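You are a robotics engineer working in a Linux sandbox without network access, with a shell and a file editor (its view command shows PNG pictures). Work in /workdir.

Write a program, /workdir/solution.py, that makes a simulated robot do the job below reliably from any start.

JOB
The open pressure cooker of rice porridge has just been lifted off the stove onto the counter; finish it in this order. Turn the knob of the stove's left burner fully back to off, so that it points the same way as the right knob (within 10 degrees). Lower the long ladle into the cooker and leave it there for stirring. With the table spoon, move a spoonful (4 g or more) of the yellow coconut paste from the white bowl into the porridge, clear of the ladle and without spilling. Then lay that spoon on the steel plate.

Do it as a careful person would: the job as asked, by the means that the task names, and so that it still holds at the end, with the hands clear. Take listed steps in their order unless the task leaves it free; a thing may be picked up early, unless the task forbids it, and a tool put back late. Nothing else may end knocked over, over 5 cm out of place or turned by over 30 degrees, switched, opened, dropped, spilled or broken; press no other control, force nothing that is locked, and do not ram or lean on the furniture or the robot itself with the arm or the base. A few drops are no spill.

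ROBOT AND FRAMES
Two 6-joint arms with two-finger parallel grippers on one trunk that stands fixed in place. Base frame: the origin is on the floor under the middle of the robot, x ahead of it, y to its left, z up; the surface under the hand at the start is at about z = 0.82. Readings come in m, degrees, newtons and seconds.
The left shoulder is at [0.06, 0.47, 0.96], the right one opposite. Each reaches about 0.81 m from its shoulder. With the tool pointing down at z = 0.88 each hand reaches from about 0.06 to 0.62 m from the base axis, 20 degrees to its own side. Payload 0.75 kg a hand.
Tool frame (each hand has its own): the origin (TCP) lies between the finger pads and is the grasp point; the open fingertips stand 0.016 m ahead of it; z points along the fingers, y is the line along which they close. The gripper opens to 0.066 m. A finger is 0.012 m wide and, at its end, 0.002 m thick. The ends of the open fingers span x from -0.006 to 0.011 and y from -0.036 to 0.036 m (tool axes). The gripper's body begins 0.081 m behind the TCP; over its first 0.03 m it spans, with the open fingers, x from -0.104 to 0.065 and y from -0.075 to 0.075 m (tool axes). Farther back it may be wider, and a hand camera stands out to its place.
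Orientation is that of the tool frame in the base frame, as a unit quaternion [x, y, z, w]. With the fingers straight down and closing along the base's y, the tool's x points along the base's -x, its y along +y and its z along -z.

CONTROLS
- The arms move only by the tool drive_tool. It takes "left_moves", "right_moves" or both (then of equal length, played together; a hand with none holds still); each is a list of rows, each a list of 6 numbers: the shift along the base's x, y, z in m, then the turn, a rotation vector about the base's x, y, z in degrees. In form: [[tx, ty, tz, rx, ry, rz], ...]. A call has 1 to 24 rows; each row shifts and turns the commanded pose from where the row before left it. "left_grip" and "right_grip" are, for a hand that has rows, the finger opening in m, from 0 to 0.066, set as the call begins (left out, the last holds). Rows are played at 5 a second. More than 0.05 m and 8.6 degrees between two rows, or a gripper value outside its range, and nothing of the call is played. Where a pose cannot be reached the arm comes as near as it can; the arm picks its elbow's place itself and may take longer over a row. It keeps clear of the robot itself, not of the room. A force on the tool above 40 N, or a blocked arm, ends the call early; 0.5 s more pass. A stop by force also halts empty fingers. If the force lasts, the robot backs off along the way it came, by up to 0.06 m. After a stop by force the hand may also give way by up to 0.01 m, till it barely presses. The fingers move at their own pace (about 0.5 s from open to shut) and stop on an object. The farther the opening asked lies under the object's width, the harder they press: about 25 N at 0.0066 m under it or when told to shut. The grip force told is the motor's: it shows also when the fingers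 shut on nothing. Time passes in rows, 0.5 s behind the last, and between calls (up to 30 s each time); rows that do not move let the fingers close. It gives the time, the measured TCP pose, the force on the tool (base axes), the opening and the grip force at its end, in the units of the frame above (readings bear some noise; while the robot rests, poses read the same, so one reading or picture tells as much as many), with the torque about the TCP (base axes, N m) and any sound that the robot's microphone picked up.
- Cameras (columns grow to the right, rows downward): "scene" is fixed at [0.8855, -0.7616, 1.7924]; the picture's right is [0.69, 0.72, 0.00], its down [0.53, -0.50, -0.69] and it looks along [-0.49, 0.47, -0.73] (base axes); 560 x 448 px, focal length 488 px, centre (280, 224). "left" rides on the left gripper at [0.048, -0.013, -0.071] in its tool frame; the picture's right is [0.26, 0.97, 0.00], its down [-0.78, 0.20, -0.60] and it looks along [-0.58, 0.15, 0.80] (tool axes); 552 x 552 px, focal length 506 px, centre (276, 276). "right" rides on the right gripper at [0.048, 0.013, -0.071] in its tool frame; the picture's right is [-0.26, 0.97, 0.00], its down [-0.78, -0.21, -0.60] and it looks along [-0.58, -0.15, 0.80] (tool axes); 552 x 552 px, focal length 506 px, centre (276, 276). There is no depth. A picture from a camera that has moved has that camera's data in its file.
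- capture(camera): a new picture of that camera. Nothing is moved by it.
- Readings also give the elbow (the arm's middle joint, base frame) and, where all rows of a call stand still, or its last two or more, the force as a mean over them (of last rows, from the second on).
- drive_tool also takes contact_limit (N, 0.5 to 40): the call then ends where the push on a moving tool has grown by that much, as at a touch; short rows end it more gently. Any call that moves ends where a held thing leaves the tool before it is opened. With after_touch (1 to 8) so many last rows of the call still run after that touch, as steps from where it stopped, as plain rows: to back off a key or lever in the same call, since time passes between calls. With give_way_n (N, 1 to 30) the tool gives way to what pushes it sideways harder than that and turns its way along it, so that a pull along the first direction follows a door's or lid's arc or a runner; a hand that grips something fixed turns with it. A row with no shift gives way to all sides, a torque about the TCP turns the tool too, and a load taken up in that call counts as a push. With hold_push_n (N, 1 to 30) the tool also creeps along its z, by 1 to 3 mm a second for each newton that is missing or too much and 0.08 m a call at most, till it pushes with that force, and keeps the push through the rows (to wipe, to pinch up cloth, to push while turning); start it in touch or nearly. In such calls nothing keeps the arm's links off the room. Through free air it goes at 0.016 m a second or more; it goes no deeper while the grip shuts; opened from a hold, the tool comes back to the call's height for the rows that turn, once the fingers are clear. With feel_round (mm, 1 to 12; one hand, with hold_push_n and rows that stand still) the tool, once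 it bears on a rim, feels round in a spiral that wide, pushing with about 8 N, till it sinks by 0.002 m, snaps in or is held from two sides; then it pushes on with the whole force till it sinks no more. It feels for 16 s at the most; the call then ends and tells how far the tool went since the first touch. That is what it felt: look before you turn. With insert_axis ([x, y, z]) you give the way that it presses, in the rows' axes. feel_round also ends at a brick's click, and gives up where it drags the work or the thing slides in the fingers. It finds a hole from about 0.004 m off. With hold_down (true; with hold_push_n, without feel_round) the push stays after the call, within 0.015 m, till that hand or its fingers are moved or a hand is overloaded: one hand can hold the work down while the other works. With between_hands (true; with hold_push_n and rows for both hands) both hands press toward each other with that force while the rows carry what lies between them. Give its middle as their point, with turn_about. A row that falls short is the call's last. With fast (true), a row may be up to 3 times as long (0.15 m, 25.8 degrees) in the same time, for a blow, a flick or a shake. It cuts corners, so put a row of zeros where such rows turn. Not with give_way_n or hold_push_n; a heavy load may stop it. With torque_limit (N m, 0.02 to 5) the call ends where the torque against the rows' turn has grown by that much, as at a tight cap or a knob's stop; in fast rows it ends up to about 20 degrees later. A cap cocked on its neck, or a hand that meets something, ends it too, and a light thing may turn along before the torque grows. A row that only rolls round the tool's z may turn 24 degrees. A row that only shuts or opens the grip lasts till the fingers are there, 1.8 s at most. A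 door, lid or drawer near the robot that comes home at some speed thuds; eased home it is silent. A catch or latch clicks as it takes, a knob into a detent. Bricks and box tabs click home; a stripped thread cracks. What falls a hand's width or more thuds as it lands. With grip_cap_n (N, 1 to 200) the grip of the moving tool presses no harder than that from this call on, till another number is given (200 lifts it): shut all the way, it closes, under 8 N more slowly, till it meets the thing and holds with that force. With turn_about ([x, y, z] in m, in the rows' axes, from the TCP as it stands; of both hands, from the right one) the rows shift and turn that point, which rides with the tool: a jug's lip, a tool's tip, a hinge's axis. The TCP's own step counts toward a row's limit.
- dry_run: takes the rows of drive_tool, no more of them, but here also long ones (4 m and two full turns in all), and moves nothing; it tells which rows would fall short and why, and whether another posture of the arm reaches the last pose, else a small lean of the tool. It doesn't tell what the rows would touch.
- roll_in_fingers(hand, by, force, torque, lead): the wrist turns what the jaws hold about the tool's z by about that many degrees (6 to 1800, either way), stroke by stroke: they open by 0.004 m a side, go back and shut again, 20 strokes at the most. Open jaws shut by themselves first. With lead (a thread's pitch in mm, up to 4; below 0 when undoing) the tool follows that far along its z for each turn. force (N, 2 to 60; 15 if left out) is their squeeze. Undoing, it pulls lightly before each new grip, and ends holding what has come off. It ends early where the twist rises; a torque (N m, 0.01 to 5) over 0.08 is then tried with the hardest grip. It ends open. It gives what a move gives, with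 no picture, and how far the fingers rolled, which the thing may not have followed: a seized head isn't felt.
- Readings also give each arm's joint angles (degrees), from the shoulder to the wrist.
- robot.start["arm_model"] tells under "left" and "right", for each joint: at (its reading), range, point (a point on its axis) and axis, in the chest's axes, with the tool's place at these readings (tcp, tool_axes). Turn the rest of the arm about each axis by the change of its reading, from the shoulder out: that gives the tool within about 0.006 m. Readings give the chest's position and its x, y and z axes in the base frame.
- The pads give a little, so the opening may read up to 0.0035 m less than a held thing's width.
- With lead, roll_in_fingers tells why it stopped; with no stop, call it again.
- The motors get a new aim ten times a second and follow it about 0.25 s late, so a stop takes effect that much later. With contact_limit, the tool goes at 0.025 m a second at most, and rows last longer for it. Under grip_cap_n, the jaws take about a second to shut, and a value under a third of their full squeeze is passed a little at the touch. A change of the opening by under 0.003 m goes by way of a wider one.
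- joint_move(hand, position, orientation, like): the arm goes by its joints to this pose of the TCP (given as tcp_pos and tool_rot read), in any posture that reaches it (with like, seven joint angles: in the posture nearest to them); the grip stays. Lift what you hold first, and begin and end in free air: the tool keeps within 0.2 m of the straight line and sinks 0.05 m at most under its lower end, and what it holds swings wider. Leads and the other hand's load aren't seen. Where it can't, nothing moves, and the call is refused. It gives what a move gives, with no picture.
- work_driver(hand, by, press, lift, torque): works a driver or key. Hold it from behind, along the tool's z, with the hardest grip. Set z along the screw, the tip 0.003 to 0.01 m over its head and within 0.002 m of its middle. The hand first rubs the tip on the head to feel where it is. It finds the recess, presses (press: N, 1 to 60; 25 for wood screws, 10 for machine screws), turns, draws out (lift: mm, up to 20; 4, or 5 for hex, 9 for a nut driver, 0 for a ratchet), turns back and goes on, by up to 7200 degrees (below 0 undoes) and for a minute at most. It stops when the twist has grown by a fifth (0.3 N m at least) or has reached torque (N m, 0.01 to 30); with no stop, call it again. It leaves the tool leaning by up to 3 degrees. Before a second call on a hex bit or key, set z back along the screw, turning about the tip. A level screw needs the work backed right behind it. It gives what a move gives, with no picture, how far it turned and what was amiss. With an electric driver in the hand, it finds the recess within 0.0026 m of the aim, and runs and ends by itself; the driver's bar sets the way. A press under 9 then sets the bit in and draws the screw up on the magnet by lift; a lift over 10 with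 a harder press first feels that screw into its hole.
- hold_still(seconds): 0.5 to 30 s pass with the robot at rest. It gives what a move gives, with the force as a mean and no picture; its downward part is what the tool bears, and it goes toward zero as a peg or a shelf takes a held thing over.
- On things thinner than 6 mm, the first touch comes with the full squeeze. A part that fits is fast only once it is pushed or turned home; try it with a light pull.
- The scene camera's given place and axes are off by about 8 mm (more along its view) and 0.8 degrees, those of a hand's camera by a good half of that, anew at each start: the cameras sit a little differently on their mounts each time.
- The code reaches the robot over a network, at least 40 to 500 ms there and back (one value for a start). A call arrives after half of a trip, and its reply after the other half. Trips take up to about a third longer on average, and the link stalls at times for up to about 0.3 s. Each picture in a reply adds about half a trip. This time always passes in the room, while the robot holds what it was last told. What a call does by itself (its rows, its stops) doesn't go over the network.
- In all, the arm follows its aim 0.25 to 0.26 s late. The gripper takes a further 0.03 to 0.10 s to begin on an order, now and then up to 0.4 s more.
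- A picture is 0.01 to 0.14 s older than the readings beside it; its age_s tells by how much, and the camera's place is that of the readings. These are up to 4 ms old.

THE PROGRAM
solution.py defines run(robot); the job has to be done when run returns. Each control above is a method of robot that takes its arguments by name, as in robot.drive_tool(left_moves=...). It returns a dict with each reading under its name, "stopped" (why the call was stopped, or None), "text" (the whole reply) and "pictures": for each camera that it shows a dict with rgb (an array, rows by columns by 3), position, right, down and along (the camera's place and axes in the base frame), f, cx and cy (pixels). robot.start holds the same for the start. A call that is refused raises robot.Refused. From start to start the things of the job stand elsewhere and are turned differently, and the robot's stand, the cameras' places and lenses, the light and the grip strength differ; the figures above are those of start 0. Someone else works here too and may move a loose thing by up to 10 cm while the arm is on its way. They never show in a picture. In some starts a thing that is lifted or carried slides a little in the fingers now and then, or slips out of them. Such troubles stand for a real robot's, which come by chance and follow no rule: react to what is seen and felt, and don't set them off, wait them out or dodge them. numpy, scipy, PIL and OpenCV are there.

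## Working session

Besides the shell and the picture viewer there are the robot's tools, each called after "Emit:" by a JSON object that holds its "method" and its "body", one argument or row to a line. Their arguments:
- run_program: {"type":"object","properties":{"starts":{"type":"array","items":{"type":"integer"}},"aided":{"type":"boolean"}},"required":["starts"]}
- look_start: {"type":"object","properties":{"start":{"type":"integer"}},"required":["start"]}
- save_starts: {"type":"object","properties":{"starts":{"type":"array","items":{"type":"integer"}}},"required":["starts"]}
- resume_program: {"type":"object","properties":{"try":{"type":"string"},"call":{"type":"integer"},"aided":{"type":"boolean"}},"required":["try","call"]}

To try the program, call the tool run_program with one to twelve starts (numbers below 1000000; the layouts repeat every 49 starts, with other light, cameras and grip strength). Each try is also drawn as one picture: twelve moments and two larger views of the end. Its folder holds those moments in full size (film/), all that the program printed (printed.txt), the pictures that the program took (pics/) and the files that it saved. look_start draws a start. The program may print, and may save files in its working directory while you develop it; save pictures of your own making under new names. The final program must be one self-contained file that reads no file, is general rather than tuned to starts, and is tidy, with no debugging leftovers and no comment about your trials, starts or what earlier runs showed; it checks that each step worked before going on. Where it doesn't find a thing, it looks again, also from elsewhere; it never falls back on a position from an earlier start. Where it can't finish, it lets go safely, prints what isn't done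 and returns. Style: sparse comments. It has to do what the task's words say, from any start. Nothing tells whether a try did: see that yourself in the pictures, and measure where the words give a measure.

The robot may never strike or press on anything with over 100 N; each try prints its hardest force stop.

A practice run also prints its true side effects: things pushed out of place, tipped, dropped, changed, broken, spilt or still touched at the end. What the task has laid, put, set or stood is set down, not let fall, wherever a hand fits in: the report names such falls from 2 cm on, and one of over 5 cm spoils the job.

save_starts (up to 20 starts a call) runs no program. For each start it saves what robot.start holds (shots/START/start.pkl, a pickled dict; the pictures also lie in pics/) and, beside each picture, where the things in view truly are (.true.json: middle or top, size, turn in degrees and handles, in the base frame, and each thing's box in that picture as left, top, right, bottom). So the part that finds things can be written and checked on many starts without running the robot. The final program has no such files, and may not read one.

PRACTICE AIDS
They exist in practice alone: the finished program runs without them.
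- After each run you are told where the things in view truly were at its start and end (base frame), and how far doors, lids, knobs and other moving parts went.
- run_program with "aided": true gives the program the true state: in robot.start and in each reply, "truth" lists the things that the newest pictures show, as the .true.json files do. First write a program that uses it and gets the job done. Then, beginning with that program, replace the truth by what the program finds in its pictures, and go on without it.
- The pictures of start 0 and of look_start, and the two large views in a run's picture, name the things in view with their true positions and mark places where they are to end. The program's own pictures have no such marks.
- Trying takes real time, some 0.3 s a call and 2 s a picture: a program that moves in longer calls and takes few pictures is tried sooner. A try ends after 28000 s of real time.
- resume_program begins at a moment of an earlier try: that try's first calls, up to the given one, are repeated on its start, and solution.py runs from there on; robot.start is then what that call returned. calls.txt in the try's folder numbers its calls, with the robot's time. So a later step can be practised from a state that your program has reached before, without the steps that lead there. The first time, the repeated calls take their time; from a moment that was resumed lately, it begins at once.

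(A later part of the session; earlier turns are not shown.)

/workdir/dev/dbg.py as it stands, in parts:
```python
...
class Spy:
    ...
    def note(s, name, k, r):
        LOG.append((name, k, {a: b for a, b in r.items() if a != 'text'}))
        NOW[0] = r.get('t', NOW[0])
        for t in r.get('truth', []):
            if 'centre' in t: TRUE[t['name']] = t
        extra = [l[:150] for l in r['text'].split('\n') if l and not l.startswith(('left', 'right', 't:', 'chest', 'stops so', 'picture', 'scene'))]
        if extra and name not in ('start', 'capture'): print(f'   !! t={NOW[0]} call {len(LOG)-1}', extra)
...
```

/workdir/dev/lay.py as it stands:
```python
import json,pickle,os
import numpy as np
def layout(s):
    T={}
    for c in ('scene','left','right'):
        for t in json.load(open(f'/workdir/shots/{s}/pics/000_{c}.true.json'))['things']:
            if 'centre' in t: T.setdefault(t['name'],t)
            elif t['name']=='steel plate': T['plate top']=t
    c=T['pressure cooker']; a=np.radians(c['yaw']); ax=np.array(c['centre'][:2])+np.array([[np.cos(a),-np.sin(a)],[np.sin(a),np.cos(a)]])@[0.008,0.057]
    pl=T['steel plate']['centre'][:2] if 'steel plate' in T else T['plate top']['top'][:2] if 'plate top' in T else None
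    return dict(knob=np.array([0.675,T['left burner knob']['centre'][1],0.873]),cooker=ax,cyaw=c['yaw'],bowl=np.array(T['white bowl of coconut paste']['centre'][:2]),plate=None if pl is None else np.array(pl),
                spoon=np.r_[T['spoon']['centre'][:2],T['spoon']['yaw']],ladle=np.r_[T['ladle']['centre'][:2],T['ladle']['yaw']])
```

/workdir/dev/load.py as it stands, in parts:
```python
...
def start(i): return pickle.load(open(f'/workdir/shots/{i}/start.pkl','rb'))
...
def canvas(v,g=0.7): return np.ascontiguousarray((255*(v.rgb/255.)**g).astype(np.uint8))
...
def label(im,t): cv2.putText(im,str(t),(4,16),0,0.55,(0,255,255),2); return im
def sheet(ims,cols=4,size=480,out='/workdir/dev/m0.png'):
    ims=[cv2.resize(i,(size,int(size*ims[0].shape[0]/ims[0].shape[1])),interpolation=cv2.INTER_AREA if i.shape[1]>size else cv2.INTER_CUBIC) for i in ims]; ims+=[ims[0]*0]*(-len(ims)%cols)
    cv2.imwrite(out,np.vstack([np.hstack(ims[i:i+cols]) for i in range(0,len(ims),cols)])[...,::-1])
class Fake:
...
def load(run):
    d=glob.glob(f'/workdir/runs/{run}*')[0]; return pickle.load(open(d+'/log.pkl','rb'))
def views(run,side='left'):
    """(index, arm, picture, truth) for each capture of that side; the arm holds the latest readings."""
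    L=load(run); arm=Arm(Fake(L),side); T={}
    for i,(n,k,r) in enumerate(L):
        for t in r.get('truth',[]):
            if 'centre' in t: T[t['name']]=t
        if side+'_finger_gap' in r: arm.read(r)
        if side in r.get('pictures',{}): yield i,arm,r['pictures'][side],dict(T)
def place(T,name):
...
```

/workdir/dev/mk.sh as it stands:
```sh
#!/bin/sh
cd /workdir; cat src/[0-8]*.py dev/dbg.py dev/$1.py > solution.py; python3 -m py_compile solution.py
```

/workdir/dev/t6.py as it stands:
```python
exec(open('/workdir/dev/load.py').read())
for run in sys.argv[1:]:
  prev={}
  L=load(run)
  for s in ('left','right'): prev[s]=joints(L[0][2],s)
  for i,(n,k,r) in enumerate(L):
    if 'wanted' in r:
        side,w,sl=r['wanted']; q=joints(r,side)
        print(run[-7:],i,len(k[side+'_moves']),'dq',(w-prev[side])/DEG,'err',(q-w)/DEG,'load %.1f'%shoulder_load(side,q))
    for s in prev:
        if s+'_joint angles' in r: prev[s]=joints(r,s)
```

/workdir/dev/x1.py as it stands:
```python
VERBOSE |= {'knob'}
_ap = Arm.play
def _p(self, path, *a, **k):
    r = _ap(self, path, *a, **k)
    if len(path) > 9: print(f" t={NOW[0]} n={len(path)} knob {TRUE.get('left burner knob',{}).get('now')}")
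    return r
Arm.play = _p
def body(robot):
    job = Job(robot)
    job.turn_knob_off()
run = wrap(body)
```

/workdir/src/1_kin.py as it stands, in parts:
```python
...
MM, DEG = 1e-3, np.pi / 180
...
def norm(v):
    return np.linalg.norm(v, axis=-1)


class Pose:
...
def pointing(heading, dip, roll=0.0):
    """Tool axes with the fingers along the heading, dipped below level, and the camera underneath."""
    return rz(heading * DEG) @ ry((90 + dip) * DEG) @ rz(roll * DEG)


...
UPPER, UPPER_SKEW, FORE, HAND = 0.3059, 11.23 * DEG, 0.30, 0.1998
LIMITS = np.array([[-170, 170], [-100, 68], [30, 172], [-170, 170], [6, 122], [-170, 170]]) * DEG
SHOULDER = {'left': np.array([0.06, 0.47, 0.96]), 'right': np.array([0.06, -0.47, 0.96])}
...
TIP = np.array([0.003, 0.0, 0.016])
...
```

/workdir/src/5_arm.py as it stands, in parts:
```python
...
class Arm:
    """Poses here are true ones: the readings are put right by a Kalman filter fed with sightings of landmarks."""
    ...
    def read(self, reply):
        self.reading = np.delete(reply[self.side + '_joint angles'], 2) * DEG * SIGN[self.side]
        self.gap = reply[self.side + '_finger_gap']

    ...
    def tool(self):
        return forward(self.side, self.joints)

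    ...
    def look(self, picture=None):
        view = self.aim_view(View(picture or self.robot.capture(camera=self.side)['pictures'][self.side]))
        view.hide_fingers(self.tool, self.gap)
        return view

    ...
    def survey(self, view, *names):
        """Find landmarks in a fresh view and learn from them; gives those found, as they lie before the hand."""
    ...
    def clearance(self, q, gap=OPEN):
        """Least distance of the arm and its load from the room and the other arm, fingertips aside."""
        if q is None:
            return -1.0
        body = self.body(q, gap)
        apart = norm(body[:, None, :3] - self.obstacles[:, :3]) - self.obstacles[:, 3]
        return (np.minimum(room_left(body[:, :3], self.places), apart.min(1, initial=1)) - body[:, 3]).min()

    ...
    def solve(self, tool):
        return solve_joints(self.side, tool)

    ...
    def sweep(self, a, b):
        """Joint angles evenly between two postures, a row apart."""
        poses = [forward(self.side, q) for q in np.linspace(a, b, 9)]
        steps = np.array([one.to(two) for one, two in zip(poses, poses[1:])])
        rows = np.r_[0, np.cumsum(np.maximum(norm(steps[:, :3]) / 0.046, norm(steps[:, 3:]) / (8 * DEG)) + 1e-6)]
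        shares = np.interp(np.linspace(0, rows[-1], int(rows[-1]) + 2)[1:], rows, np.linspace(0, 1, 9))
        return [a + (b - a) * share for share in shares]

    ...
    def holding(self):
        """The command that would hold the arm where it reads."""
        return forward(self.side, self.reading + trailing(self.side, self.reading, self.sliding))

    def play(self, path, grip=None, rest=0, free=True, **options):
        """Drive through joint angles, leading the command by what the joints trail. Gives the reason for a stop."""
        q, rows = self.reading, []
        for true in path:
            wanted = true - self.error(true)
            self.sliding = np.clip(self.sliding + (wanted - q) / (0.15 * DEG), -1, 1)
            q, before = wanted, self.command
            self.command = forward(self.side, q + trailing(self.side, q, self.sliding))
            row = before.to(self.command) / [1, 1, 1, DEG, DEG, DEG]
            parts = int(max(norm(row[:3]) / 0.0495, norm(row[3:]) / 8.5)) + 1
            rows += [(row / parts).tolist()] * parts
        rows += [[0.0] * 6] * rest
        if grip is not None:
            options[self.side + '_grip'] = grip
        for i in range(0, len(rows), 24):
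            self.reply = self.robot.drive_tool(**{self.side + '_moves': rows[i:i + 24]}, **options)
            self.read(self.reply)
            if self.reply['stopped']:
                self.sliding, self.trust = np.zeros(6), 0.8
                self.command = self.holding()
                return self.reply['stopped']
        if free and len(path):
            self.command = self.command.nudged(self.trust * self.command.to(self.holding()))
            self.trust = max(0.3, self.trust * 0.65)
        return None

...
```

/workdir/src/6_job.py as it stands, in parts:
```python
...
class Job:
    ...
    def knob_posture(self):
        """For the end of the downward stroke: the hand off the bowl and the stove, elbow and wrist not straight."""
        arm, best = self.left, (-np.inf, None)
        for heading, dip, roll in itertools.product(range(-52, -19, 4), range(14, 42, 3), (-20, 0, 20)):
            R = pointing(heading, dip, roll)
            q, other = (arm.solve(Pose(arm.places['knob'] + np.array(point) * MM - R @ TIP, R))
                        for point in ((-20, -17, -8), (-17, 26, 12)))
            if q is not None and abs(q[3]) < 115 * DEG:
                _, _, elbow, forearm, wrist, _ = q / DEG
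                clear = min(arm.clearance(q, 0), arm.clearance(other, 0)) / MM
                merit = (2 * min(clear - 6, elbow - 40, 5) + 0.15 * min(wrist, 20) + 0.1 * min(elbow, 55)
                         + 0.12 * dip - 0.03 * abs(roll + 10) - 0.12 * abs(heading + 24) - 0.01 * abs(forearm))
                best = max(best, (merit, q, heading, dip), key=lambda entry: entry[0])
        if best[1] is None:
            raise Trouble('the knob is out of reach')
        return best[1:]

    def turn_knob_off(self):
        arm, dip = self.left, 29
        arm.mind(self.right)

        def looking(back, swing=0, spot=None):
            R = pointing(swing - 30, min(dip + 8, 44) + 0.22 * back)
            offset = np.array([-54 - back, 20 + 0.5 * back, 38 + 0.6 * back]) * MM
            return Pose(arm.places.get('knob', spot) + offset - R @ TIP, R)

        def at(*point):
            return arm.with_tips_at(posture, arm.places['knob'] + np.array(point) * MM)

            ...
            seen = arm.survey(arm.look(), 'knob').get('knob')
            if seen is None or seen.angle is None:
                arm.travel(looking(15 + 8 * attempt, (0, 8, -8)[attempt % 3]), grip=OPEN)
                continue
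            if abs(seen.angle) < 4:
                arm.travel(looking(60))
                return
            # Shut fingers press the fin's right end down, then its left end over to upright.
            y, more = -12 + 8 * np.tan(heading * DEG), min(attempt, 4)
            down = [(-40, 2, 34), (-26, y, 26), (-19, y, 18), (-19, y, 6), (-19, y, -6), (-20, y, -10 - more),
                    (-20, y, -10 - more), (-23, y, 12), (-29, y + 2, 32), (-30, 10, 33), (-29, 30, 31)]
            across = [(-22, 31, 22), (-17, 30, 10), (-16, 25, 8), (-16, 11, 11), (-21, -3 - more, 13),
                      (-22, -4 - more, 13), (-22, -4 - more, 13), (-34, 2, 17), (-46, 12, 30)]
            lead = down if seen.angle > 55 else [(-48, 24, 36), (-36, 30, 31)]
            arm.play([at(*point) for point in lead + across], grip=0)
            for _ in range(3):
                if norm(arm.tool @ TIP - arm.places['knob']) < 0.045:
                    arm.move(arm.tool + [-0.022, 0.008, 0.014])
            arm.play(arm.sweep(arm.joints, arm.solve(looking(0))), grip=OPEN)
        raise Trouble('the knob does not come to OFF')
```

Emit:
{"method": "run_program", "body": {
  "starts": [0,5,7,17,28,39],
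  "aided": true
}}

```text
start 0: the program ran to its end; ended at 14 s after 8 calls; force stops 0; side effects: none; picture: runs/019_start0/film.png
truly, at the start (base frame, m): left burner knob middle [0.666, -0.03, 0.873], turned to 90.0 degrees (shut 0.0, open 180.0); ladle middle [0.322, -0.579, 0.825], turned -87.0 degrees; pressure cooker middle [0.506, -0.277, 0.89], turned 6.0 degrees; spoon middle [0.281, 0.014, 0.829], turned -72.0 degrees; white bowl of coconut paste middle [0.492, 0.043, 0.85], turned 138.0 degrees; steel plate top [0.358, 0.412, 0.821], turned 6.0 degrees; steel plate middle [0.358, 0.412, 0.83], turned 6.0 degrees; steel bowl middle [0.585, 0.46, 0.845], turned -90.0 degrees; steel bowl middle [0.58, 0.605, 0.845], turned -90.0 degrees
truly, at the end (base frame, m): left burner knob middle [0.666, -0.03, 0.873], turned to -0.0 degrees (shut 0.0, open 180.0); ladle middle [0.322, -0.579, 0.825], turned -87.0 degrees; pressure cooker middle [0.506, -0.277, 0.89], turned 6.0 degrees; spoon middle [0.281, 0.014, 0.829], turned -72.0 degrees; white bowl of coconut paste middle [0.492, 0.043, 0.85], turned 138.0 degrees; steel plate top [0.358, 0.412, 0.821], turned 6.0 degrees; lighter button middle [0.717, -0.182, 0.916], slid to -0.0 (shut 0.0, open 0.014); pressure weight middle [0.735, 0.215, 0.837], turned -90.0 degrees; left burner head middle [0.844, 0.0, 0.914], turned -90.0 degrees; left pan support middle [0.844, 0.0, 0.919], turned -90.0 degrees; gas lighter middle [0.805, -0.189, 0.915], turned -94.0 degrees; gas stove middle [0.824, -0.197, 0.867], turned -90.0 degrees; right burner knob middle [0.666, -0.341, 0.873], turned to 0.0 degrees (shut 0.0, open 180.0)
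truly, parts that move: left burner knob turns from 0 (shut) to 180 (open) degrees: 90 at the start, -0 to 90 on the way, -0 at the end; lighter button slides from 0 (shut) to 14 (open) mm: -0 at the start, -0 to -0 on the way, -0 at the end; right burner knob turns from 0 (shut) to 180 (open) degrees: 0 at the start, 0 to 0 on the way, 0 at the end
 t=3.7 n=12 knob 90.0
-32 29 [-42.9  67.9  30.8  25.4  22.7 -49. ] -11.90252355999033
   !! t=10.9 call 5 ['heard: click']
 t=10.9 n=20 knob -0.0

start 5: the program ran to its end; ended at 13 s after 9 calls; force stops 1, the hardest at 40 N; side effects: none; picture: runs/019_start5/film.png
truly, at the start (base frame, m): left burner knob middle [0.666, 0.02, 0.873], turned to 90.0 degrees (shut 0.0, open 180.0); ladle middle [0.298, -0.397, 0.825], turned -89.0 degrees; pressure cooker middle [0.432, -0.177, 0.89], turned 0.0 degrees; spoon middle [0.269, 0.115, 0.829], turned -86.0 degrees; white bowl of coconut paste middle [0.47, 0.13, 0.85], turned -90.0 degrees; steel plate top [0.357, 0.365, 0.821], turned 96.0 degrees; steel plate middle [0.357, 0.365, 0.83], turned 96.0 degrees
truly, at the end (base frame, m): left burner knob middle [0.666, 0.02, 0.873], turned to -0.0 degrees (shut 0.0, open 180.0); ladle middle [0.298, -0.397, 0.825], turned -89.0 degrees; pressure cooker middle [0.432, -0.177, 0.89], turned 0.0 degrees; spoon middle [0.269, 0.115, 0.829], turned -86.0 degrees; white bowl of coconut paste middle [0.47, 0.13, 0.85], turned -90.0 degrees; steel plate top [0.357, 0.365, 0.821], turned 96.0 degrees; lighter button middle [0.717, -0.133, 0.916], slid to -0.0 (shut 0.0, open 0.014); pressure weight middle [0.735, 0.265, 0.837], turned -90.0 degrees; left burner head middle [0.844, 0.05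, 0.914], turned -90.0 degrees; left pan support middle [0.844, 0.05, 0.919], turned -90.0 degrees; gas lighter middle [0.805, -0.139, 0.915], turned -94.0 degrees; gas stove middle [0.824, -0.147, 0.867], turned -90.0 degrees; steel plate middle [0.357, 0.365, 0.83], turned 96.0 degrees; right burner knob middle [0.666, -0.291, 0.873], turned to 0.0 degrees (shut 0.0, open 180.0)
truly, parts that move: left burner knob turns from 0 (shut) to 180 (open) degrees: 90 at the start, -0 to 90 on the way, -0 at the end; lighter button slides from 0 (shut) to 14 (open) mm: -0 at the start, -0 to -0 on the way, -0 at the end; right burner knob turns from 0 (shut) to 180 (open) degrees: 0 at the start, 0 to 0 on the way, 0 at the end
-24 32 [-42.8  59.3  46.2  42.7  23.7 -70.4] 21.305074404137716
   !! t=9.6 call 5 ['heard: click', 'stopped in row 20 (left hand): the force on the tool passed its limit at 40 N (the readings are from after the stop); the commanded pose is now the me']
 t=9.6 n=20 knob -0.0

start 7: the program ran to its end; ended at 14 s after 8 calls; force stops 0; side effects: none; picture: runs/019_start7/film.png
truly, at the start (base frame, m): left burner knob middle [0.666, 0.07, 0.873], turned to 90.0 degrees (shut 0.0, open 180.0); ladle middle [0.298, -0.347, 0.825], turned -89.0 degrees; pressure cooker middle [0.432, -0.127, 0.89], turned 0.0 degrees; spoon middle [0.294, 0.171, 0.829], turned -138.0 degrees; white bowl of coconut paste middle [0.477, 0.163, 0.85], turned 89.0 degrees; steel plate top [0.339, 0.447, 0.821], turned 145.0 degrees; steel plate middle [0.339, 0.447, 0.83], turned 145.0 degrees
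truly, at the end (base frame, m): left burner knob middle [0.666, 0.07, 0.873], turned to -0.0 degrees (shut 0.0, open 180.0); ladle middle [0.298, -0.347, 0.825], turned -89.0 degrees; pressure cooker middle [0.432, -0.127, 0.89], turned 0.0 degrees; spoon middle [0.294, 0.171, 0.829], turned -138.0 degrees; white bowl of coconut paste middle [0.477, 0.163, 0.85], turned 89.0 degrees; steel plate top [0.339, 0.447, 0.821], turned 145.0 degrees; lighter button middle [0.717, -0.082, 0.916], slid to -0.0 (shut 0.0, open 0.014); pressure weight middle [0.735, 0.315, 0.837], turned -90.0 degrees; left burner head middle [0.844, 0.1, 0.914], turned -90.0 degrees; left pan support middle [0.844, 0.1, 0.919], turned -90.0 degrees; gas lighter middle [0.805, -0.089, 0.915], turned -94.0 degrees; gas stove middle [0.824, -0.097, 0.867], turned -90.0 degrees; right burner knob middle [0.666, -0.241, 0.873], turned to 0.0 degrees (shut 0.0, open 180.0); steel plate middle [0.339, 0.447, 0.83], turned 145.0 degrees
truly, parts that move: left burner knob turns from 0 (shut) to 180 (open) degrees: 90 at the start, -0 to 90 on the way, -0 at the end; lighter button slides from 0 (shut) to 14 (open) mm: -0 at the start, -0 to -0 on the way, -0 at the end; right burner knob turns from 0 (shut) to 180 (open) degrees: 0 at the start, 0 to 0 on the way, 0 at the end
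-24 41 [-37.5  53.3  52.7  22.4  27.6 -49. ] 17.243690448661265
   !! t=11.0 call 5 ['heard: click']
 t=11.0 n=20 knob -0.0

start 17: the program crashed; ended at 4 s after 2 calls; force stops 0; side effects: none; picture: runs/019_start17/film.png
truly, at the start (base frame, m): left burner knob middle [0.666, -0.03, 0.873], turned to 90.0 degrees (shut 0.0, open 180.0); ladle middle [0.298, -0.447, 0.825], turned -89.0 degrees; pressure cooker middle [0.432, -0.227, 0.89], turned 0.0 degrees; spoon middle [0.312, 0.061, 0.829], turned 22.0 degrees; white bowl of coconut paste middle [0.496, 0.071, 0.85], turned -10.0 degrees; steel plate top [0.378, 0.302, 0.821], turned -11.0 degrees; steel plate middle [0.378, 0.302, 0.83], turned -11.0 degrees
truly, at the end (base frame, m): left burner knob middle [0.666, -0.03, 0.873], turned to 90.0 degrees (shut 0.0, open 180.0); ladle middle [0.298, -0.447, 0.825], turned -89.0 degrees; pressure cooker middle [0.432, -0.227, 0.89], turned 0.0 degrees; spoon middle [0.312, 0.061, 0.829], turned 22.0 degrees; white bowl of coconut paste middle [0.496, 0.071, 0.85], turned -10.0 degrees; steel plate top [0.378, 0.302, 0.821], turned -11.0 degrees; lighter button middle [0.716, -0.182, 0.916], slid to -0.0 (shut 0.0, open 0.014); left burner head middle [0.844, 0.0, 0.914], turned -90.0 degrees; left pan support middle [0.844, 0.0, 0.919], turned -90.0 degrees; steel plate middle [0.378, 0.302, 0.83], turned -11.0 degrees; gas lighter middle [0.805, -0.189, 0.915], turned -94.0 degrees; gas stove middle [0.824, -0.197, 0.867], turned -90.0 degrees; right burner knob middle [0.666, -0.341, 0.873], turned to 0.0 degrees (shut 0.0, open 180.0); steel bowl middle [0.585, 0.46, 0.845], turned -90.0 degrees
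truly, parts that move: left burner knob turns from 0 (shut) to 180 (open) degrees: 90 at the start, 90 to 90 on the way, 90 at the end; lighter button slides from 0 (shut) to 14 (open) mm: -0 at the start, -0 to -0 on the way, -0 at the end; right burner knob turns from 0 (shut) to 180 (open) degrees: 0 at the start, 0 to 0 on the way, 0 at the end
Traceback (most recent call last):
  File "solution.py", line 869, in run
    try: body(Spy(robot))
         ~~~~^^^^^^^^^^^^
  File "solution.py", line 881, in body
    job.turn_knob_off()
    ~~~~~~~~~~~~~~~~~^^
  File "solution.py", line 800, in turn_knob_off
    posture, heading, dip = self.knob_posture()
                            ~~~~~~~~~~~~~~~~~^^
  File "solution.py", line 776, in knob_posture
    raise Trouble('the knob is out of reach')
<run_path>.Trouble: the knob is out of reach

start 28: the program ran to its end; ended at 14 s after 8 calls; force stops 0; side effects: none; picture: runs/019_start28/film.png
truly, at the start (base frame, m): left burner knob middle [0.666, 0.02, 0.873], turned to 90.0 degrees (shut 0.0, open 180.0); ladle middle [0.298, -0.397, 0.825], turned -89.0 degrees; pressure cooker middle [0.432, -0.177, 0.89], turned 0.0 degrees; spoon middle [0.262, 0.079, 0.829], turned -74.0 degrees; white bowl of coconut paste middle [0.498, 0.178, 0.85], turned -145.0 degrees; steel plate top [0.355, 0.452, 0.821], turned -91.0 degrees; steel plate middle [0.355, 0.452, 0.83], turned -91.0 degrees; steel tumbler middle [0.56, 0.78, 0.866], turned -90.0 degrees; steel bowl middle [0.58, 0.655, 0.845], turned -90.0 degrees
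truly, at the end (base frame, m): left burner knob middle [0.666, 0.02, 0.873], turned to -0.0 degrees (shut 0.0, open 180.0); ladle middle [0.298, -0.397, 0.825], turned -89.0 degrees; pressure cooker middle [0.432, -0.177, 0.89], turned 0.0 degrees; spoon middle [0.262, 0.079, 0.829], turned -74.0 degrees; white bowl of coconut paste middle [0.498, 0.178, 0.85], turned -145.0 degrees; steel plate top [0.355, 0.452, 0.821], turned -91.0 degrees; lighter button middle [0.716, -0.132, 0.916], slid to -0.0 (shut 0.0, open 0.014); pressure weight middle [0.735, 0.265, 0.837], turned -90.0 degrees; left burner head middle [0.844, 0.05, 0.914], turned -90.0 degrees; left pan support middle [0.844, 0.05, 0.919], turned -90.0 degrees; gas lighter middle [0.805, -0.139, 0.915], turned -94.0 degrees; gas stove middle [0.824, -0.147, 0.867], turned -90.0 degrees; right burner knob middle [0.666, -0.291, 0.873], turned to 0.0 degrees (shut 0.0, open 180.0)
truly, parts that move: left burner knob turns from 0 (shut) to 180 (open) degrees: 90 at the start, -0 to 90 on the way, -0 at the end; lighter button slides from 0 (shut) to 14 (open) mm: -0 at the start, -0 to -0 on the way, -0 at the end; right burner knob turns from 0 (shut) to 180 (open) degrees: 0 at the start, 0 to 0 on the way, 0 at the end
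 t=4.6 n=17 knob 90.0
-24 29 [-41.4  59.2  48.3  51.1  19.7 -58. ] 32.46720549854232
   !! t=11.7 call 5 ['heard: click']
 t=11.7 n=20 knob -0.0

start 39: the program crashed; ended at 41 s after 38 calls; force stops 1, the hardest at 43 N; side effects: the machine was left at fault (leak stove); picture: runs/019_start39/film.png
truly, at the start (base frame, m): left burner knob middle [0.666, -0.03, 0.873], turned to 90.0 degrees (shut 0.0, open 180.0); ladle middle [0.298, -0.447, 0.825], turned -89.0 degrees; pressure cooker middle [0.492, -0.289, 0.89], turned -5.0 degrees; spoon middle [0.296, 0.077, 0.829], turned 112.0 degrees; white bowl of coconut paste middle [0.472, 0.042, 0.85], turned -56.0 degrees; steel plate top [0.309, 0.315, 0.821], turned 84.0 degrees; steel plate middle [0.309, 0.315, 0.83], turned 84.0 degrees; steel bowl middle [0.585, 0.46, 0.845], turned -90.0 degrees; steel bowl middle [0.58, 0.605, 0.845], turned -90.0 degrees
truly, at the end (base frame, m): left burner knob middle [0.672, -0.032, 0.873], turned to 29.2 degrees (shut 0.0, open 180.0); ladle middle [0.298, -0.447, 0.825], turned -89.0 degrees; pressure cooker middle [0.492, -0.289, 0.89], turned -5.0 degrees; spoon middle [0.296, 0.077, 0.829], turned 112.0 degrees; white bowl of coconut paste middle [0.434, 0.045, 0.85], turned -45.0 degrees; lighter button middle [0.722, -0.185, 0.916], slid to -0.0 (shut 0.0, open 0.014); left burner head middle [0.849, -0.003, 0.914], turned -90.0 degrees; left pan support middle [0.849, -0.002, 0.919], turned -90.0 degrees; pressure weight middle [0.735, 0.215, 0.837], turned -90.0 degrees; gas lighter middle [0.811, -0.191, 0.915], turned -94.0 degrees; gas stove middle [0.83, -0.199, 0.867], turned -90.0 degrees; right burner knob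 middle [0.672, -0.343, 0.873], turned to 0.0 degrees (shut 0.0, open 180.0); steel plate middle [0.309, 0.315, 0.83], turned 84.0 degrees; right burner head middle [0.848, -0.373, 0.914], turned -90.0 degrees; right pan support middle [0.848, -0.373, 0.919], turned -90.0 degrees
truly, parts that move: left burner knob turns from 0 (shut) to 180 (open) degrees: 90 at the start, 25.8 to 90 on the way, 29.2 at the end; lighter button slides from 0 (shut) to 14 (open) mm: -0 at the start, -0 to -0 on the way, -0 at the end; right burner knob turns from 0 (shut) to 180 (open) degrees: 0 at the start, 0 to 0 on the way, 0 at the end
 t=3.6 n=12 knob 90.0
-52 17 [-36.4  67.9  38.9 -87.1  14.9  71.6] 6.227807916368732
 t=6.9 n=20 knob 90.0
 t=12.0 n=20 knob 90.0
 t=15.1 n=20 knob 90.0
 t=21.7 n=20 knob 70.0
   !! t=23.3 call 22 ['the left wrist leant on something, up to 7 N']
   !! t=24.2 call 23 ['the left wrist leant on something, up to 10 N']
   !! t=26.1 call 24 ['the left wrist leant on something, up to 5 N']
   !! t=31.6 call 29 ['stopped in row 12 (left hand): the force on the tool passed its limit at 43 N (the readings are from after the stop); the commanded pose is now the me']
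 t=31.6 n=11 knob 25.8
 t=36.5 n=11 knob 29.2
 t=39.7 n=11 knob 29.2
Traceback (most recent call last):
  File "solution.py", line 869, in run
    try: body(Spy(robot))
         ~~~~^^^^^^^^^^^^
  File "solution.py", line 881, in body
    job.turn_knob_off()
    ~~~~~~~~~~~~~~~~~^^
  File "solution.py", line 823, in turn_knob_off
    raise Trouble('the knob does not come to OFF')
<run_path>.Trouble: the knob does not come to OFF
```

```bash
cd /workdir/dev; cat > t4.py <<'E'
exec(open('/workdir/dev/load.py').read())
ims=[]
for run in sys.argv[1:]:
  for n,(i,arm,pic,T) in enumerate(views(run)):
    if n>6: break
    v=arm.look(pic); K=place(T,'knob'); f=arm.survey(v,'bowl','plate','knob') if n==0 else arm.survey(v,'bowl','knob')
    print(run,i,{k:(p.p-place(T,k))*1e3 for k,p in f.items()},arm.state[:7]/DEG,'tip',(arm.tool@TIP-K)*1e3,arm.joints/DEG)
    ims.append(label(canvas(v),f"{run} {i} {list(f)}"))
sheet(ims[:12],4,440)
E
python3 t4.py 019_start39 019_start17; python3 t6.py 019_start39 | head -12
```

```text
019_start39 0 {} [0. 0. 0. 0. 0. 0. 0.] tip [-377.58  499.94  269.28] [ -0.1 -19.3  90.8   0.1 108.8  -0.1]
019_start39 2 {'knob': array([ 3.67,  5.38, -0.34])} [ 0.02 -0.15 -0.11 -0.05 -0.25 -0.75 -0.01] tip [-154.79   94.27   92.12] [-43.98  29.72  69.09  10.15  48.05 -19.45]
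019_start39 4 {'knob': array([13.16,  8.42,  0.39])} [ 0.08  0.04  0.02  1.22 -1.03 -1.92  0.01] tip [-52.11  25.16  36.37] [-43.62  49.18  61.82  68.92  12.87 -74.92]
019_start39 7 {'knob': array([10.47,  7.39,  0.52])} [ 0.07  0.06  0.01  1.06 -1.06 -1.86  0.01] tip [-42.81  26.72  51.46] [-46.03  51.61  55.31  70.76  24.14 -71.56]
019_start39 10 {'knob': array([12.11,  7.12, -0.22])} [ 0.07  0.04  0.02  1.06 -1.03 -1.85  0.01] tip [-68.27  41.18  30.78] [-47.63  49.19  58.62  58.06  31.37 -65.65]
019_start39 13 {'knob': array([11.76,  7.37, -0.2 ])} [ 0.09  0.02  0.02  1.04 -0.99 -1.83  0.01] tip [-45.67  29.21  37.96] [-46.11  52.17  55.42  67.34  25.01 -70.23]
019_start39 16 {'knob': array([11.47,  7.7 , -0.22])} [ 0.1   0.01  0.04  1.04 -0.99 -1.75  0.01] tip [-40.18  26.11  18.08] [-45.9   55.46  52.74  67.74  24.61 -69.75]
019_start17 0 {'bowl': array([-1.91, -2.83, -2.06]), 'plate': array([-7.67, -8.29,  1.82]), 'knob': array([ 0.4 ,  1.04, -0.17])} [ 0.02  0.11  0.01 -3.31 -1.05 -0.88  0.  ] tip [-413.11  121.2   256.5 ] [-60.08  19.32  46.81  -3.31 113.65 -60.88]
019_start17 2 {'knob': array([ -1.47, -14.24,  -1.45])} [ 0.31  0.05 -0.07 -3.71 -1.15  0.63 -0.02] tip [-137.36   66.44   88.03] [-45.09  37.94  55.53  10.79  54.15 -18.47]
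start39 1 12 dq [-44.1   49.6  -22.08  10.62 -60.8  -18.92] err [ 0.2  -0.4   0.48 -0.52  0.3   0.32] load 8.7
start39 3 5 dq [  0.38  19.59  -7.8   57.95 -34.77 -53.95] err [-0.08 -0.39  0.4  -0.45  0.37 -0.35] load 10.2
start39 5 23 dq [   8.37    4.9    -5.22 -156.01    2.02  146.57] err [  -5.37   -3.1     3.52  126.21  -12.42 -119.37] load 10.3
start39 6 3 dq [ -2.14  -0.65  -0.82  24.05  10.48 -20.31] err [-3.26  1.25 -3.98  7.75 11.22 -3.59] load 10.4
start39 8 2 dq [ -0.01  -5.54   6.03 -15.17   1.16   6.11] err [-2.19  5.24 -4.53  3.97  7.94 -0.51] load 10.2
start39 9 1 dq [ 2.19 -5.24  4.53 -3.97 -7.94  0.51] err [-1.59  3.14 -2.73  2.47  6.04 -0.21] load 10.1
start39 11 24 dq [  12.3     4.81   -1.9  -145.15  -16.48  137.3 ] err [ -4.8   -3.21   2.3   96.45 -10.52 -92.4 ] load 10.3
start39 12 3 dq [ -2.74  -0.52   0.39  54.21   8.67 -47.73] err [-3.26  1.92 -3.99  3.79 11.93 -1.77] load 10.4
start39 14 24 dq [  10.8     1.83    1.29 -154.43  -10.12  141.88] err [  -4.9     0.57   -1.19  106.53  -11.08 -101.28] load 10.5
start39 15 3 dq [ -2.63  -4.3    3.88  44.07   9.2  -38.78] err [-3.07  5.2  -6.68  4.23 11.6  -1.42] load 10.5
start39 17 2 dq [ -0.57 -14.96  12.83 -23.78   4.52  14.89] err [-2.23  5.76 -4.93  6.78  6.88 -4.09] load 9.9
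start39 18 1 dq [ 2.23 -5.76  4.93 -6.78 -6.88  4.09] err [-1.73  3.76 -2.73  5.48  5.18 -3.59] load 9.8
```

View /workdir/dev/m0.png

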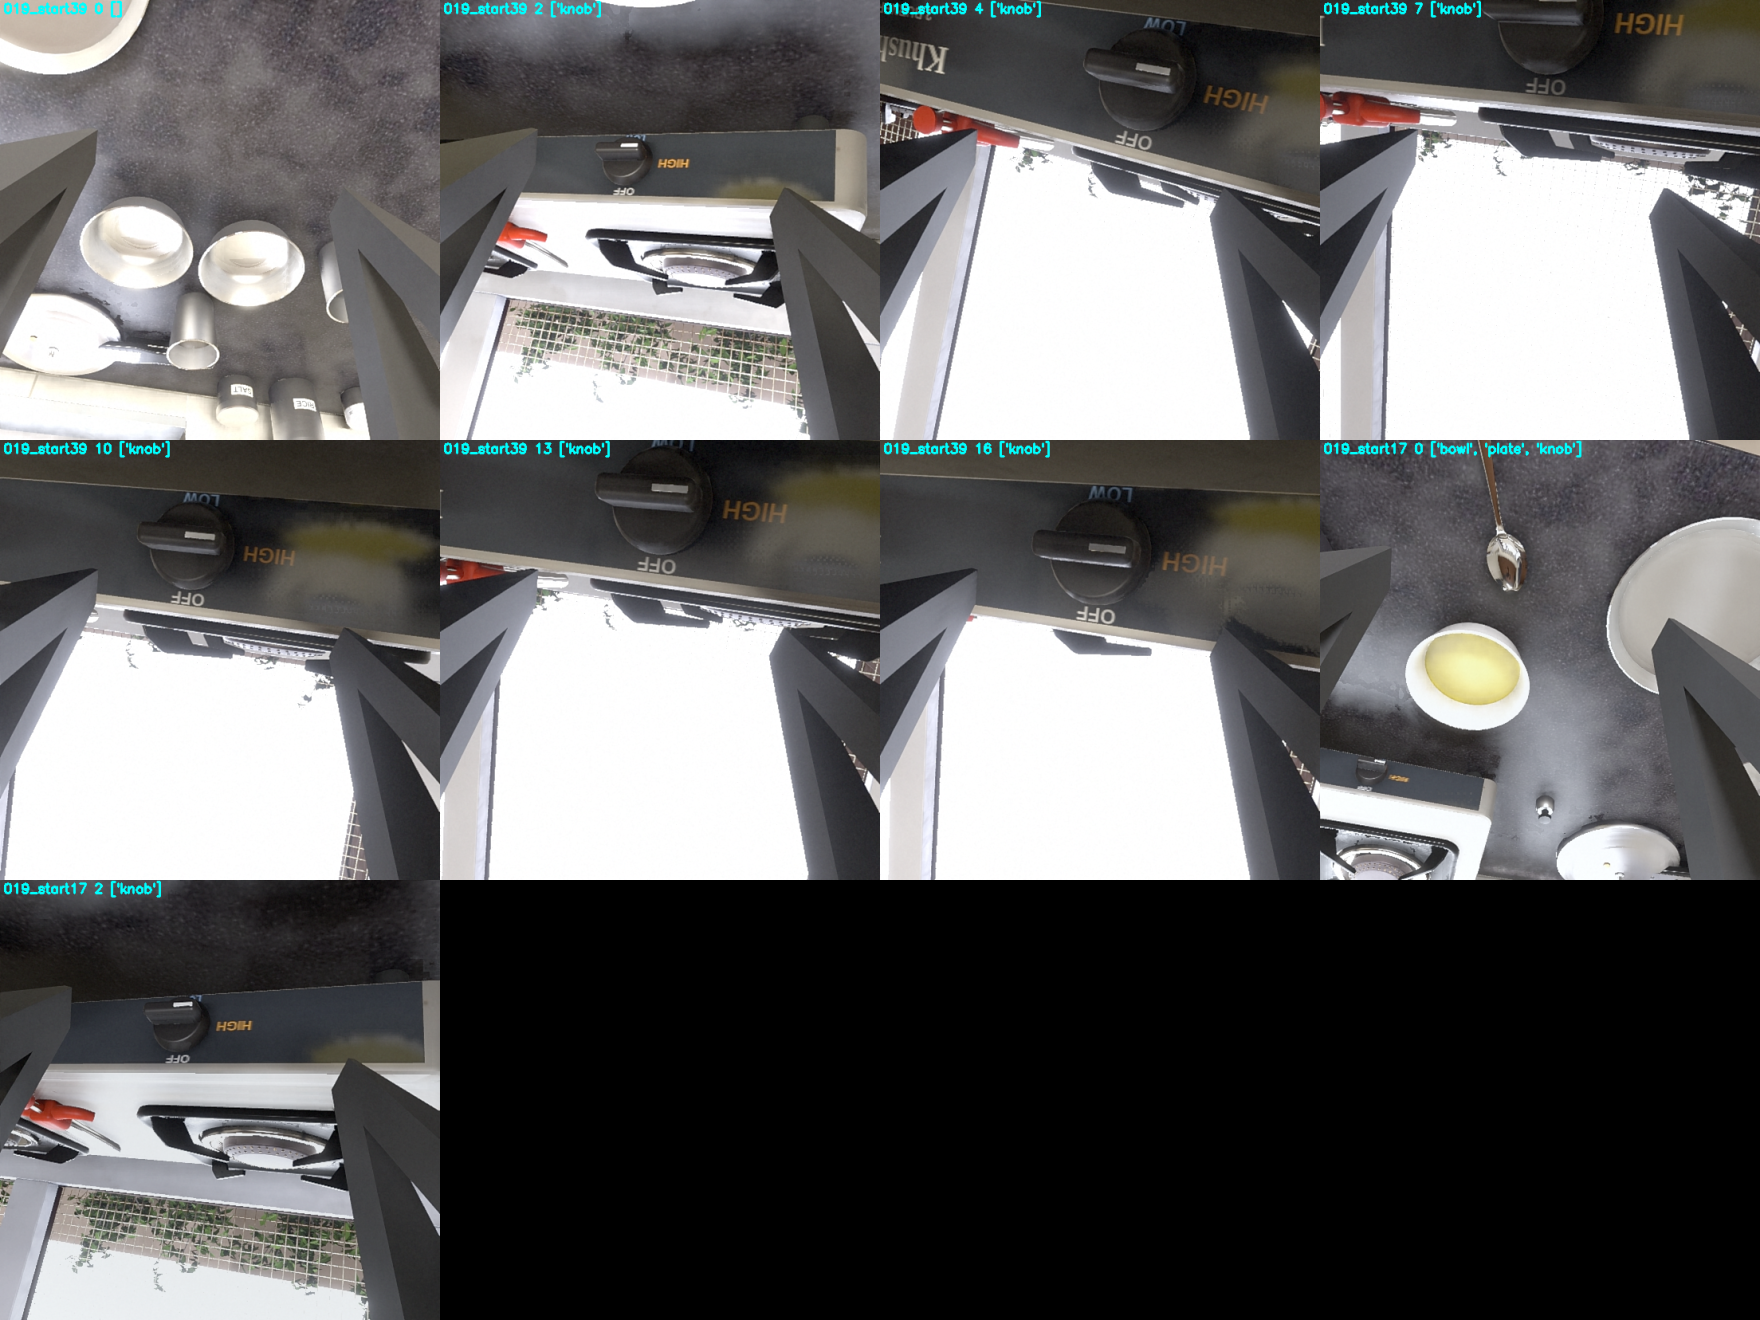

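```bash
cd /workdir/dev; sed -n 5,8p ../runs/019_start39/calls.txt | cut -c1-600; python3 - <<'E'
exec(open('/workdir/dev/load.py').read())
L=load('019_start39'); print({k:v for k,v in L[5][2].items() if k not in('truth','pictures') and not k.startswith('right')})
arm=Arm(Fake([(0,0,start(5))]),'right')
for i in (0,17,39,31,2,4,5,29):
    L=layout(i); arm.places={'knob':L['knob'],'bowl':np.r_[L['bowl'],0.879],'cooker':np.r_[L['cooker'],0.96]}
    best=[]
    for a in itertools.product(range(4,60,4),range(17,54,3),(-40,-20,0,20,40)):
        R=pointing(*a); qs=[arm.solve(Pose(L['knob']+np.array(p)*MM-R@TIP,R)) for p in ((-19,-15,-8),(-18,2,-13))]
        if any(q is None for q in qs): continue
        c=min(arm.clearance(q,0) for q in qs)/MM; b=min(q[2] for q in qs)/DEG; q=qs[1]
        best.append((min(c-6,b-40,10)-0.01*abs(a[2]),a,c,b,q[3]/DEG,q[4]/DEG))
    m=max(best); print(i,L['knob'][1],L['cooker'],m[1],np.array(m[2:]))
print(start(5)['arm_model']['left'])
E
```

```text
5 6.9 s drive_tool
6 8.2 s drive_tool
7 8.3 s capture
8 9.4 s drive_tool
{'stopped': None, 't': 6.9, 'left_tcp_pos': [0.6204, -0.003, 0.9161], 'left_tool_rot': [0.226, 0.806, -0.211, 0.505], 'left_force': [-6.5, 13.0, 8.8], 'left_wrist_torque': [0.34, 0.17, 0.27], 'left_finger_gap': 0.0, 'left_gripper_force': 18.2, 'left_joint angles': [40.7, 50.9, 0.0, 60.1, -37.9, 3.5, 45.8], 'left_elbow': [0.265, 0.294, 1.1031], 'left hand out of reach, approached as far as the arm can': "row 2 (row 2: the arm can't take that pose from this posture; short by 0.008 m and 7.0 degrees)", "left joints allow a turn about the tool's z of": [230.0, -150.0], 'chest position': [0.0001, 0.0001, 0.9601], 'chest axes': [[1.0, 0.0, 0.0], [0.0, 1.0, 0.0], [0.0, 0.0, 1.0]], 'wanted': ('left', array([-0.62,  0.94,  0.99, -1.54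,  0.28,  1.28]), array([-0.38, -1.  ,  1.  , -1.  ,  1.  ,  1.  ]))}
0 -0.03 [ 0.51 -0.22] (36, 44, 20) [-12.48  35.98  -0.66  36.54]
17 -0.03 [ 0.44 -0.17] (52, 41, -20) [ 3.09 37.13 25.13 36.54]
39 -0.03 [ 0.5  -0.23] (4, 29, 0) [ -2.71  34.43 -59.09  43.3 ]
31 0.02 [ 0.5  -0.24] (20, 23, 0) [ -7.12  36.45 -66.    26.1 ]
2 0.02 [ 0.44 -0.12] (52, 32, -20) [-23.38  30.17  29.84  28.36]
4 0.02 [ 0.51 -0.14] (36, 32, 0) [-43.79  35.04 -10.36  22.02]
5 0.02 [ 0.44 -0.12] (52, 32, -20) [-23.38  30.17  29.84  28.36]
29 0.02 [ 0.44 -0.12] (52, 32, -20) [-23.38  30.17  29.84  28.36]
{'at': [59.96, 16.89, 0.0, 50.42, -0.04, 113.46, 59.89], 'range': [[-175.0, 175.0], [-104.0, 70.0], [0.0, 0.0], [2.0, 178.0], [-175.0, 175.0], [-105.0, 126.0], [-175.0, 175.0]], 'point': [[0.06, 0.47, -0.048], [0.06, 0.47, 0.0], [0.06, 0.47, 0.0], [0.1322, 0.3452, 0.2698], [0.2246, 0.1855, 0.3469], [0.2707, 0.1056, 0.3855], [0.2701, 0.1069, 0.2808]], 'axis': [[0.0, 0.0, -1.0], [0.8656, 0.5007, 0.0], [0.0, 0.0, 0.0], [0.8656, 0.5007, 0.0], [-0.4619, 0.7986, -0.3858], [0.8655, 0.5009, 0.0006], [0.0063, -0.012, 0.9999]], 'slides': [False, False, False, False, False, False, False], 'tcp': [0.2696, 0.108, 0.1858], 'tool_axes': [[-1.0, 0.0002, 0.0055], [0.0002, 0.9999, 0.012], [-0.0055, 0.012, -0.9999]]}
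```

```bash
cd /workdir; python3 - <<'E'
s=open('src/1_kin.py').read()
s=s.replace("[30, 172]","[25, 172]")
open('src/1_kin.py','w').write(s)
s=open('src/5_arm.py').read()
s=s.replace('''            if self.reply['stopped']:
                self.sliding, self.trust = np.zeros(6), 0.8
                self.command = self.holding()
                return self.reply['stopped']
''','''            stop = self.reply['stopped'] or next((key for key in self.reply if 'out of reach' in key), None)
            if stop:
                self.sliding, self.trust = np.zeros(6), 0.8
                self.command = self.holding()
                return stop
''')
s=s.replace('''        rows = np.r_[0, np.cumsum(np.maximum(norm(steps[:, :3]) / 0.046, norm(steps[:, 3:]) / (8 * DEG)) + 1e-6)]
''','''        rows = np.maximum(norm(steps[:, :3]) / 0.046, norm(steps[:, 3:]) / (8 * DEG))
        rows = np.r_[0, np.cumsum(np.maximum(rows, np.abs(b - a).max() / (8 * 18 * DEG)) + 1e-6)]
''')
open('src/5_arm.py','w').write(s)
s=open('src/6_job.py').read()
s=s.replace("abs(q[3]) < 115 * DEG","abs(q[3]) < 80 * DEG and q[4] > 8 * DEG")
s=s.replace("        arm, dip = self.left, 29\n","        arm = self.left\n")
s=s.replace("min(dip + 8, 44) + 0.22 * back","min(40 + 0.22 * back, 70)")
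s=s.replace('''        posture, heading, dip = self.knob_posture()
        print(heading, dip, posture / DEG, arm.clearance(posture, 0) / MM)
''','')
s=s.replace('''            y, more = -12''','''            posture, heading, dip = self.knob_posture()
            print(heading, dip, posture / DEG, arm.clearance(posture, 0) / MM)
            y, more = -12''')
s=s.replace('''            arm.play([at(*point) for point in lead + across], grip=0)
''','''            path = [at(*point) for point in lead + across]
            arm.play(arm.sweep(arm.joints, path[0]) + path[1:], grip=0)
''')
open('src/6_job.py','w').write(s)
s=open('dev/dbg.py').read()
s=s.replace("if l and not l.startswith(('left', 'right', 't:', 'chest', 'stops so', 'picture', 'scene'))]","if l and ('out of reach' in l or not l.startswith(('left', 'right', 't:', 'chest', 'stops so', 'picture', 'scene')))]").replace("l[:150]","l[:90]")
open('dev/dbg.py','w').write(s)
E
sed -i 's/^    job.turn_knob_off()/    try: job.turn_knob_off()\n    except Trouble as e: print("TROUBLE", e)/' dev/x1.py; dev/mk.sh x1
```

```text
(no output)
```

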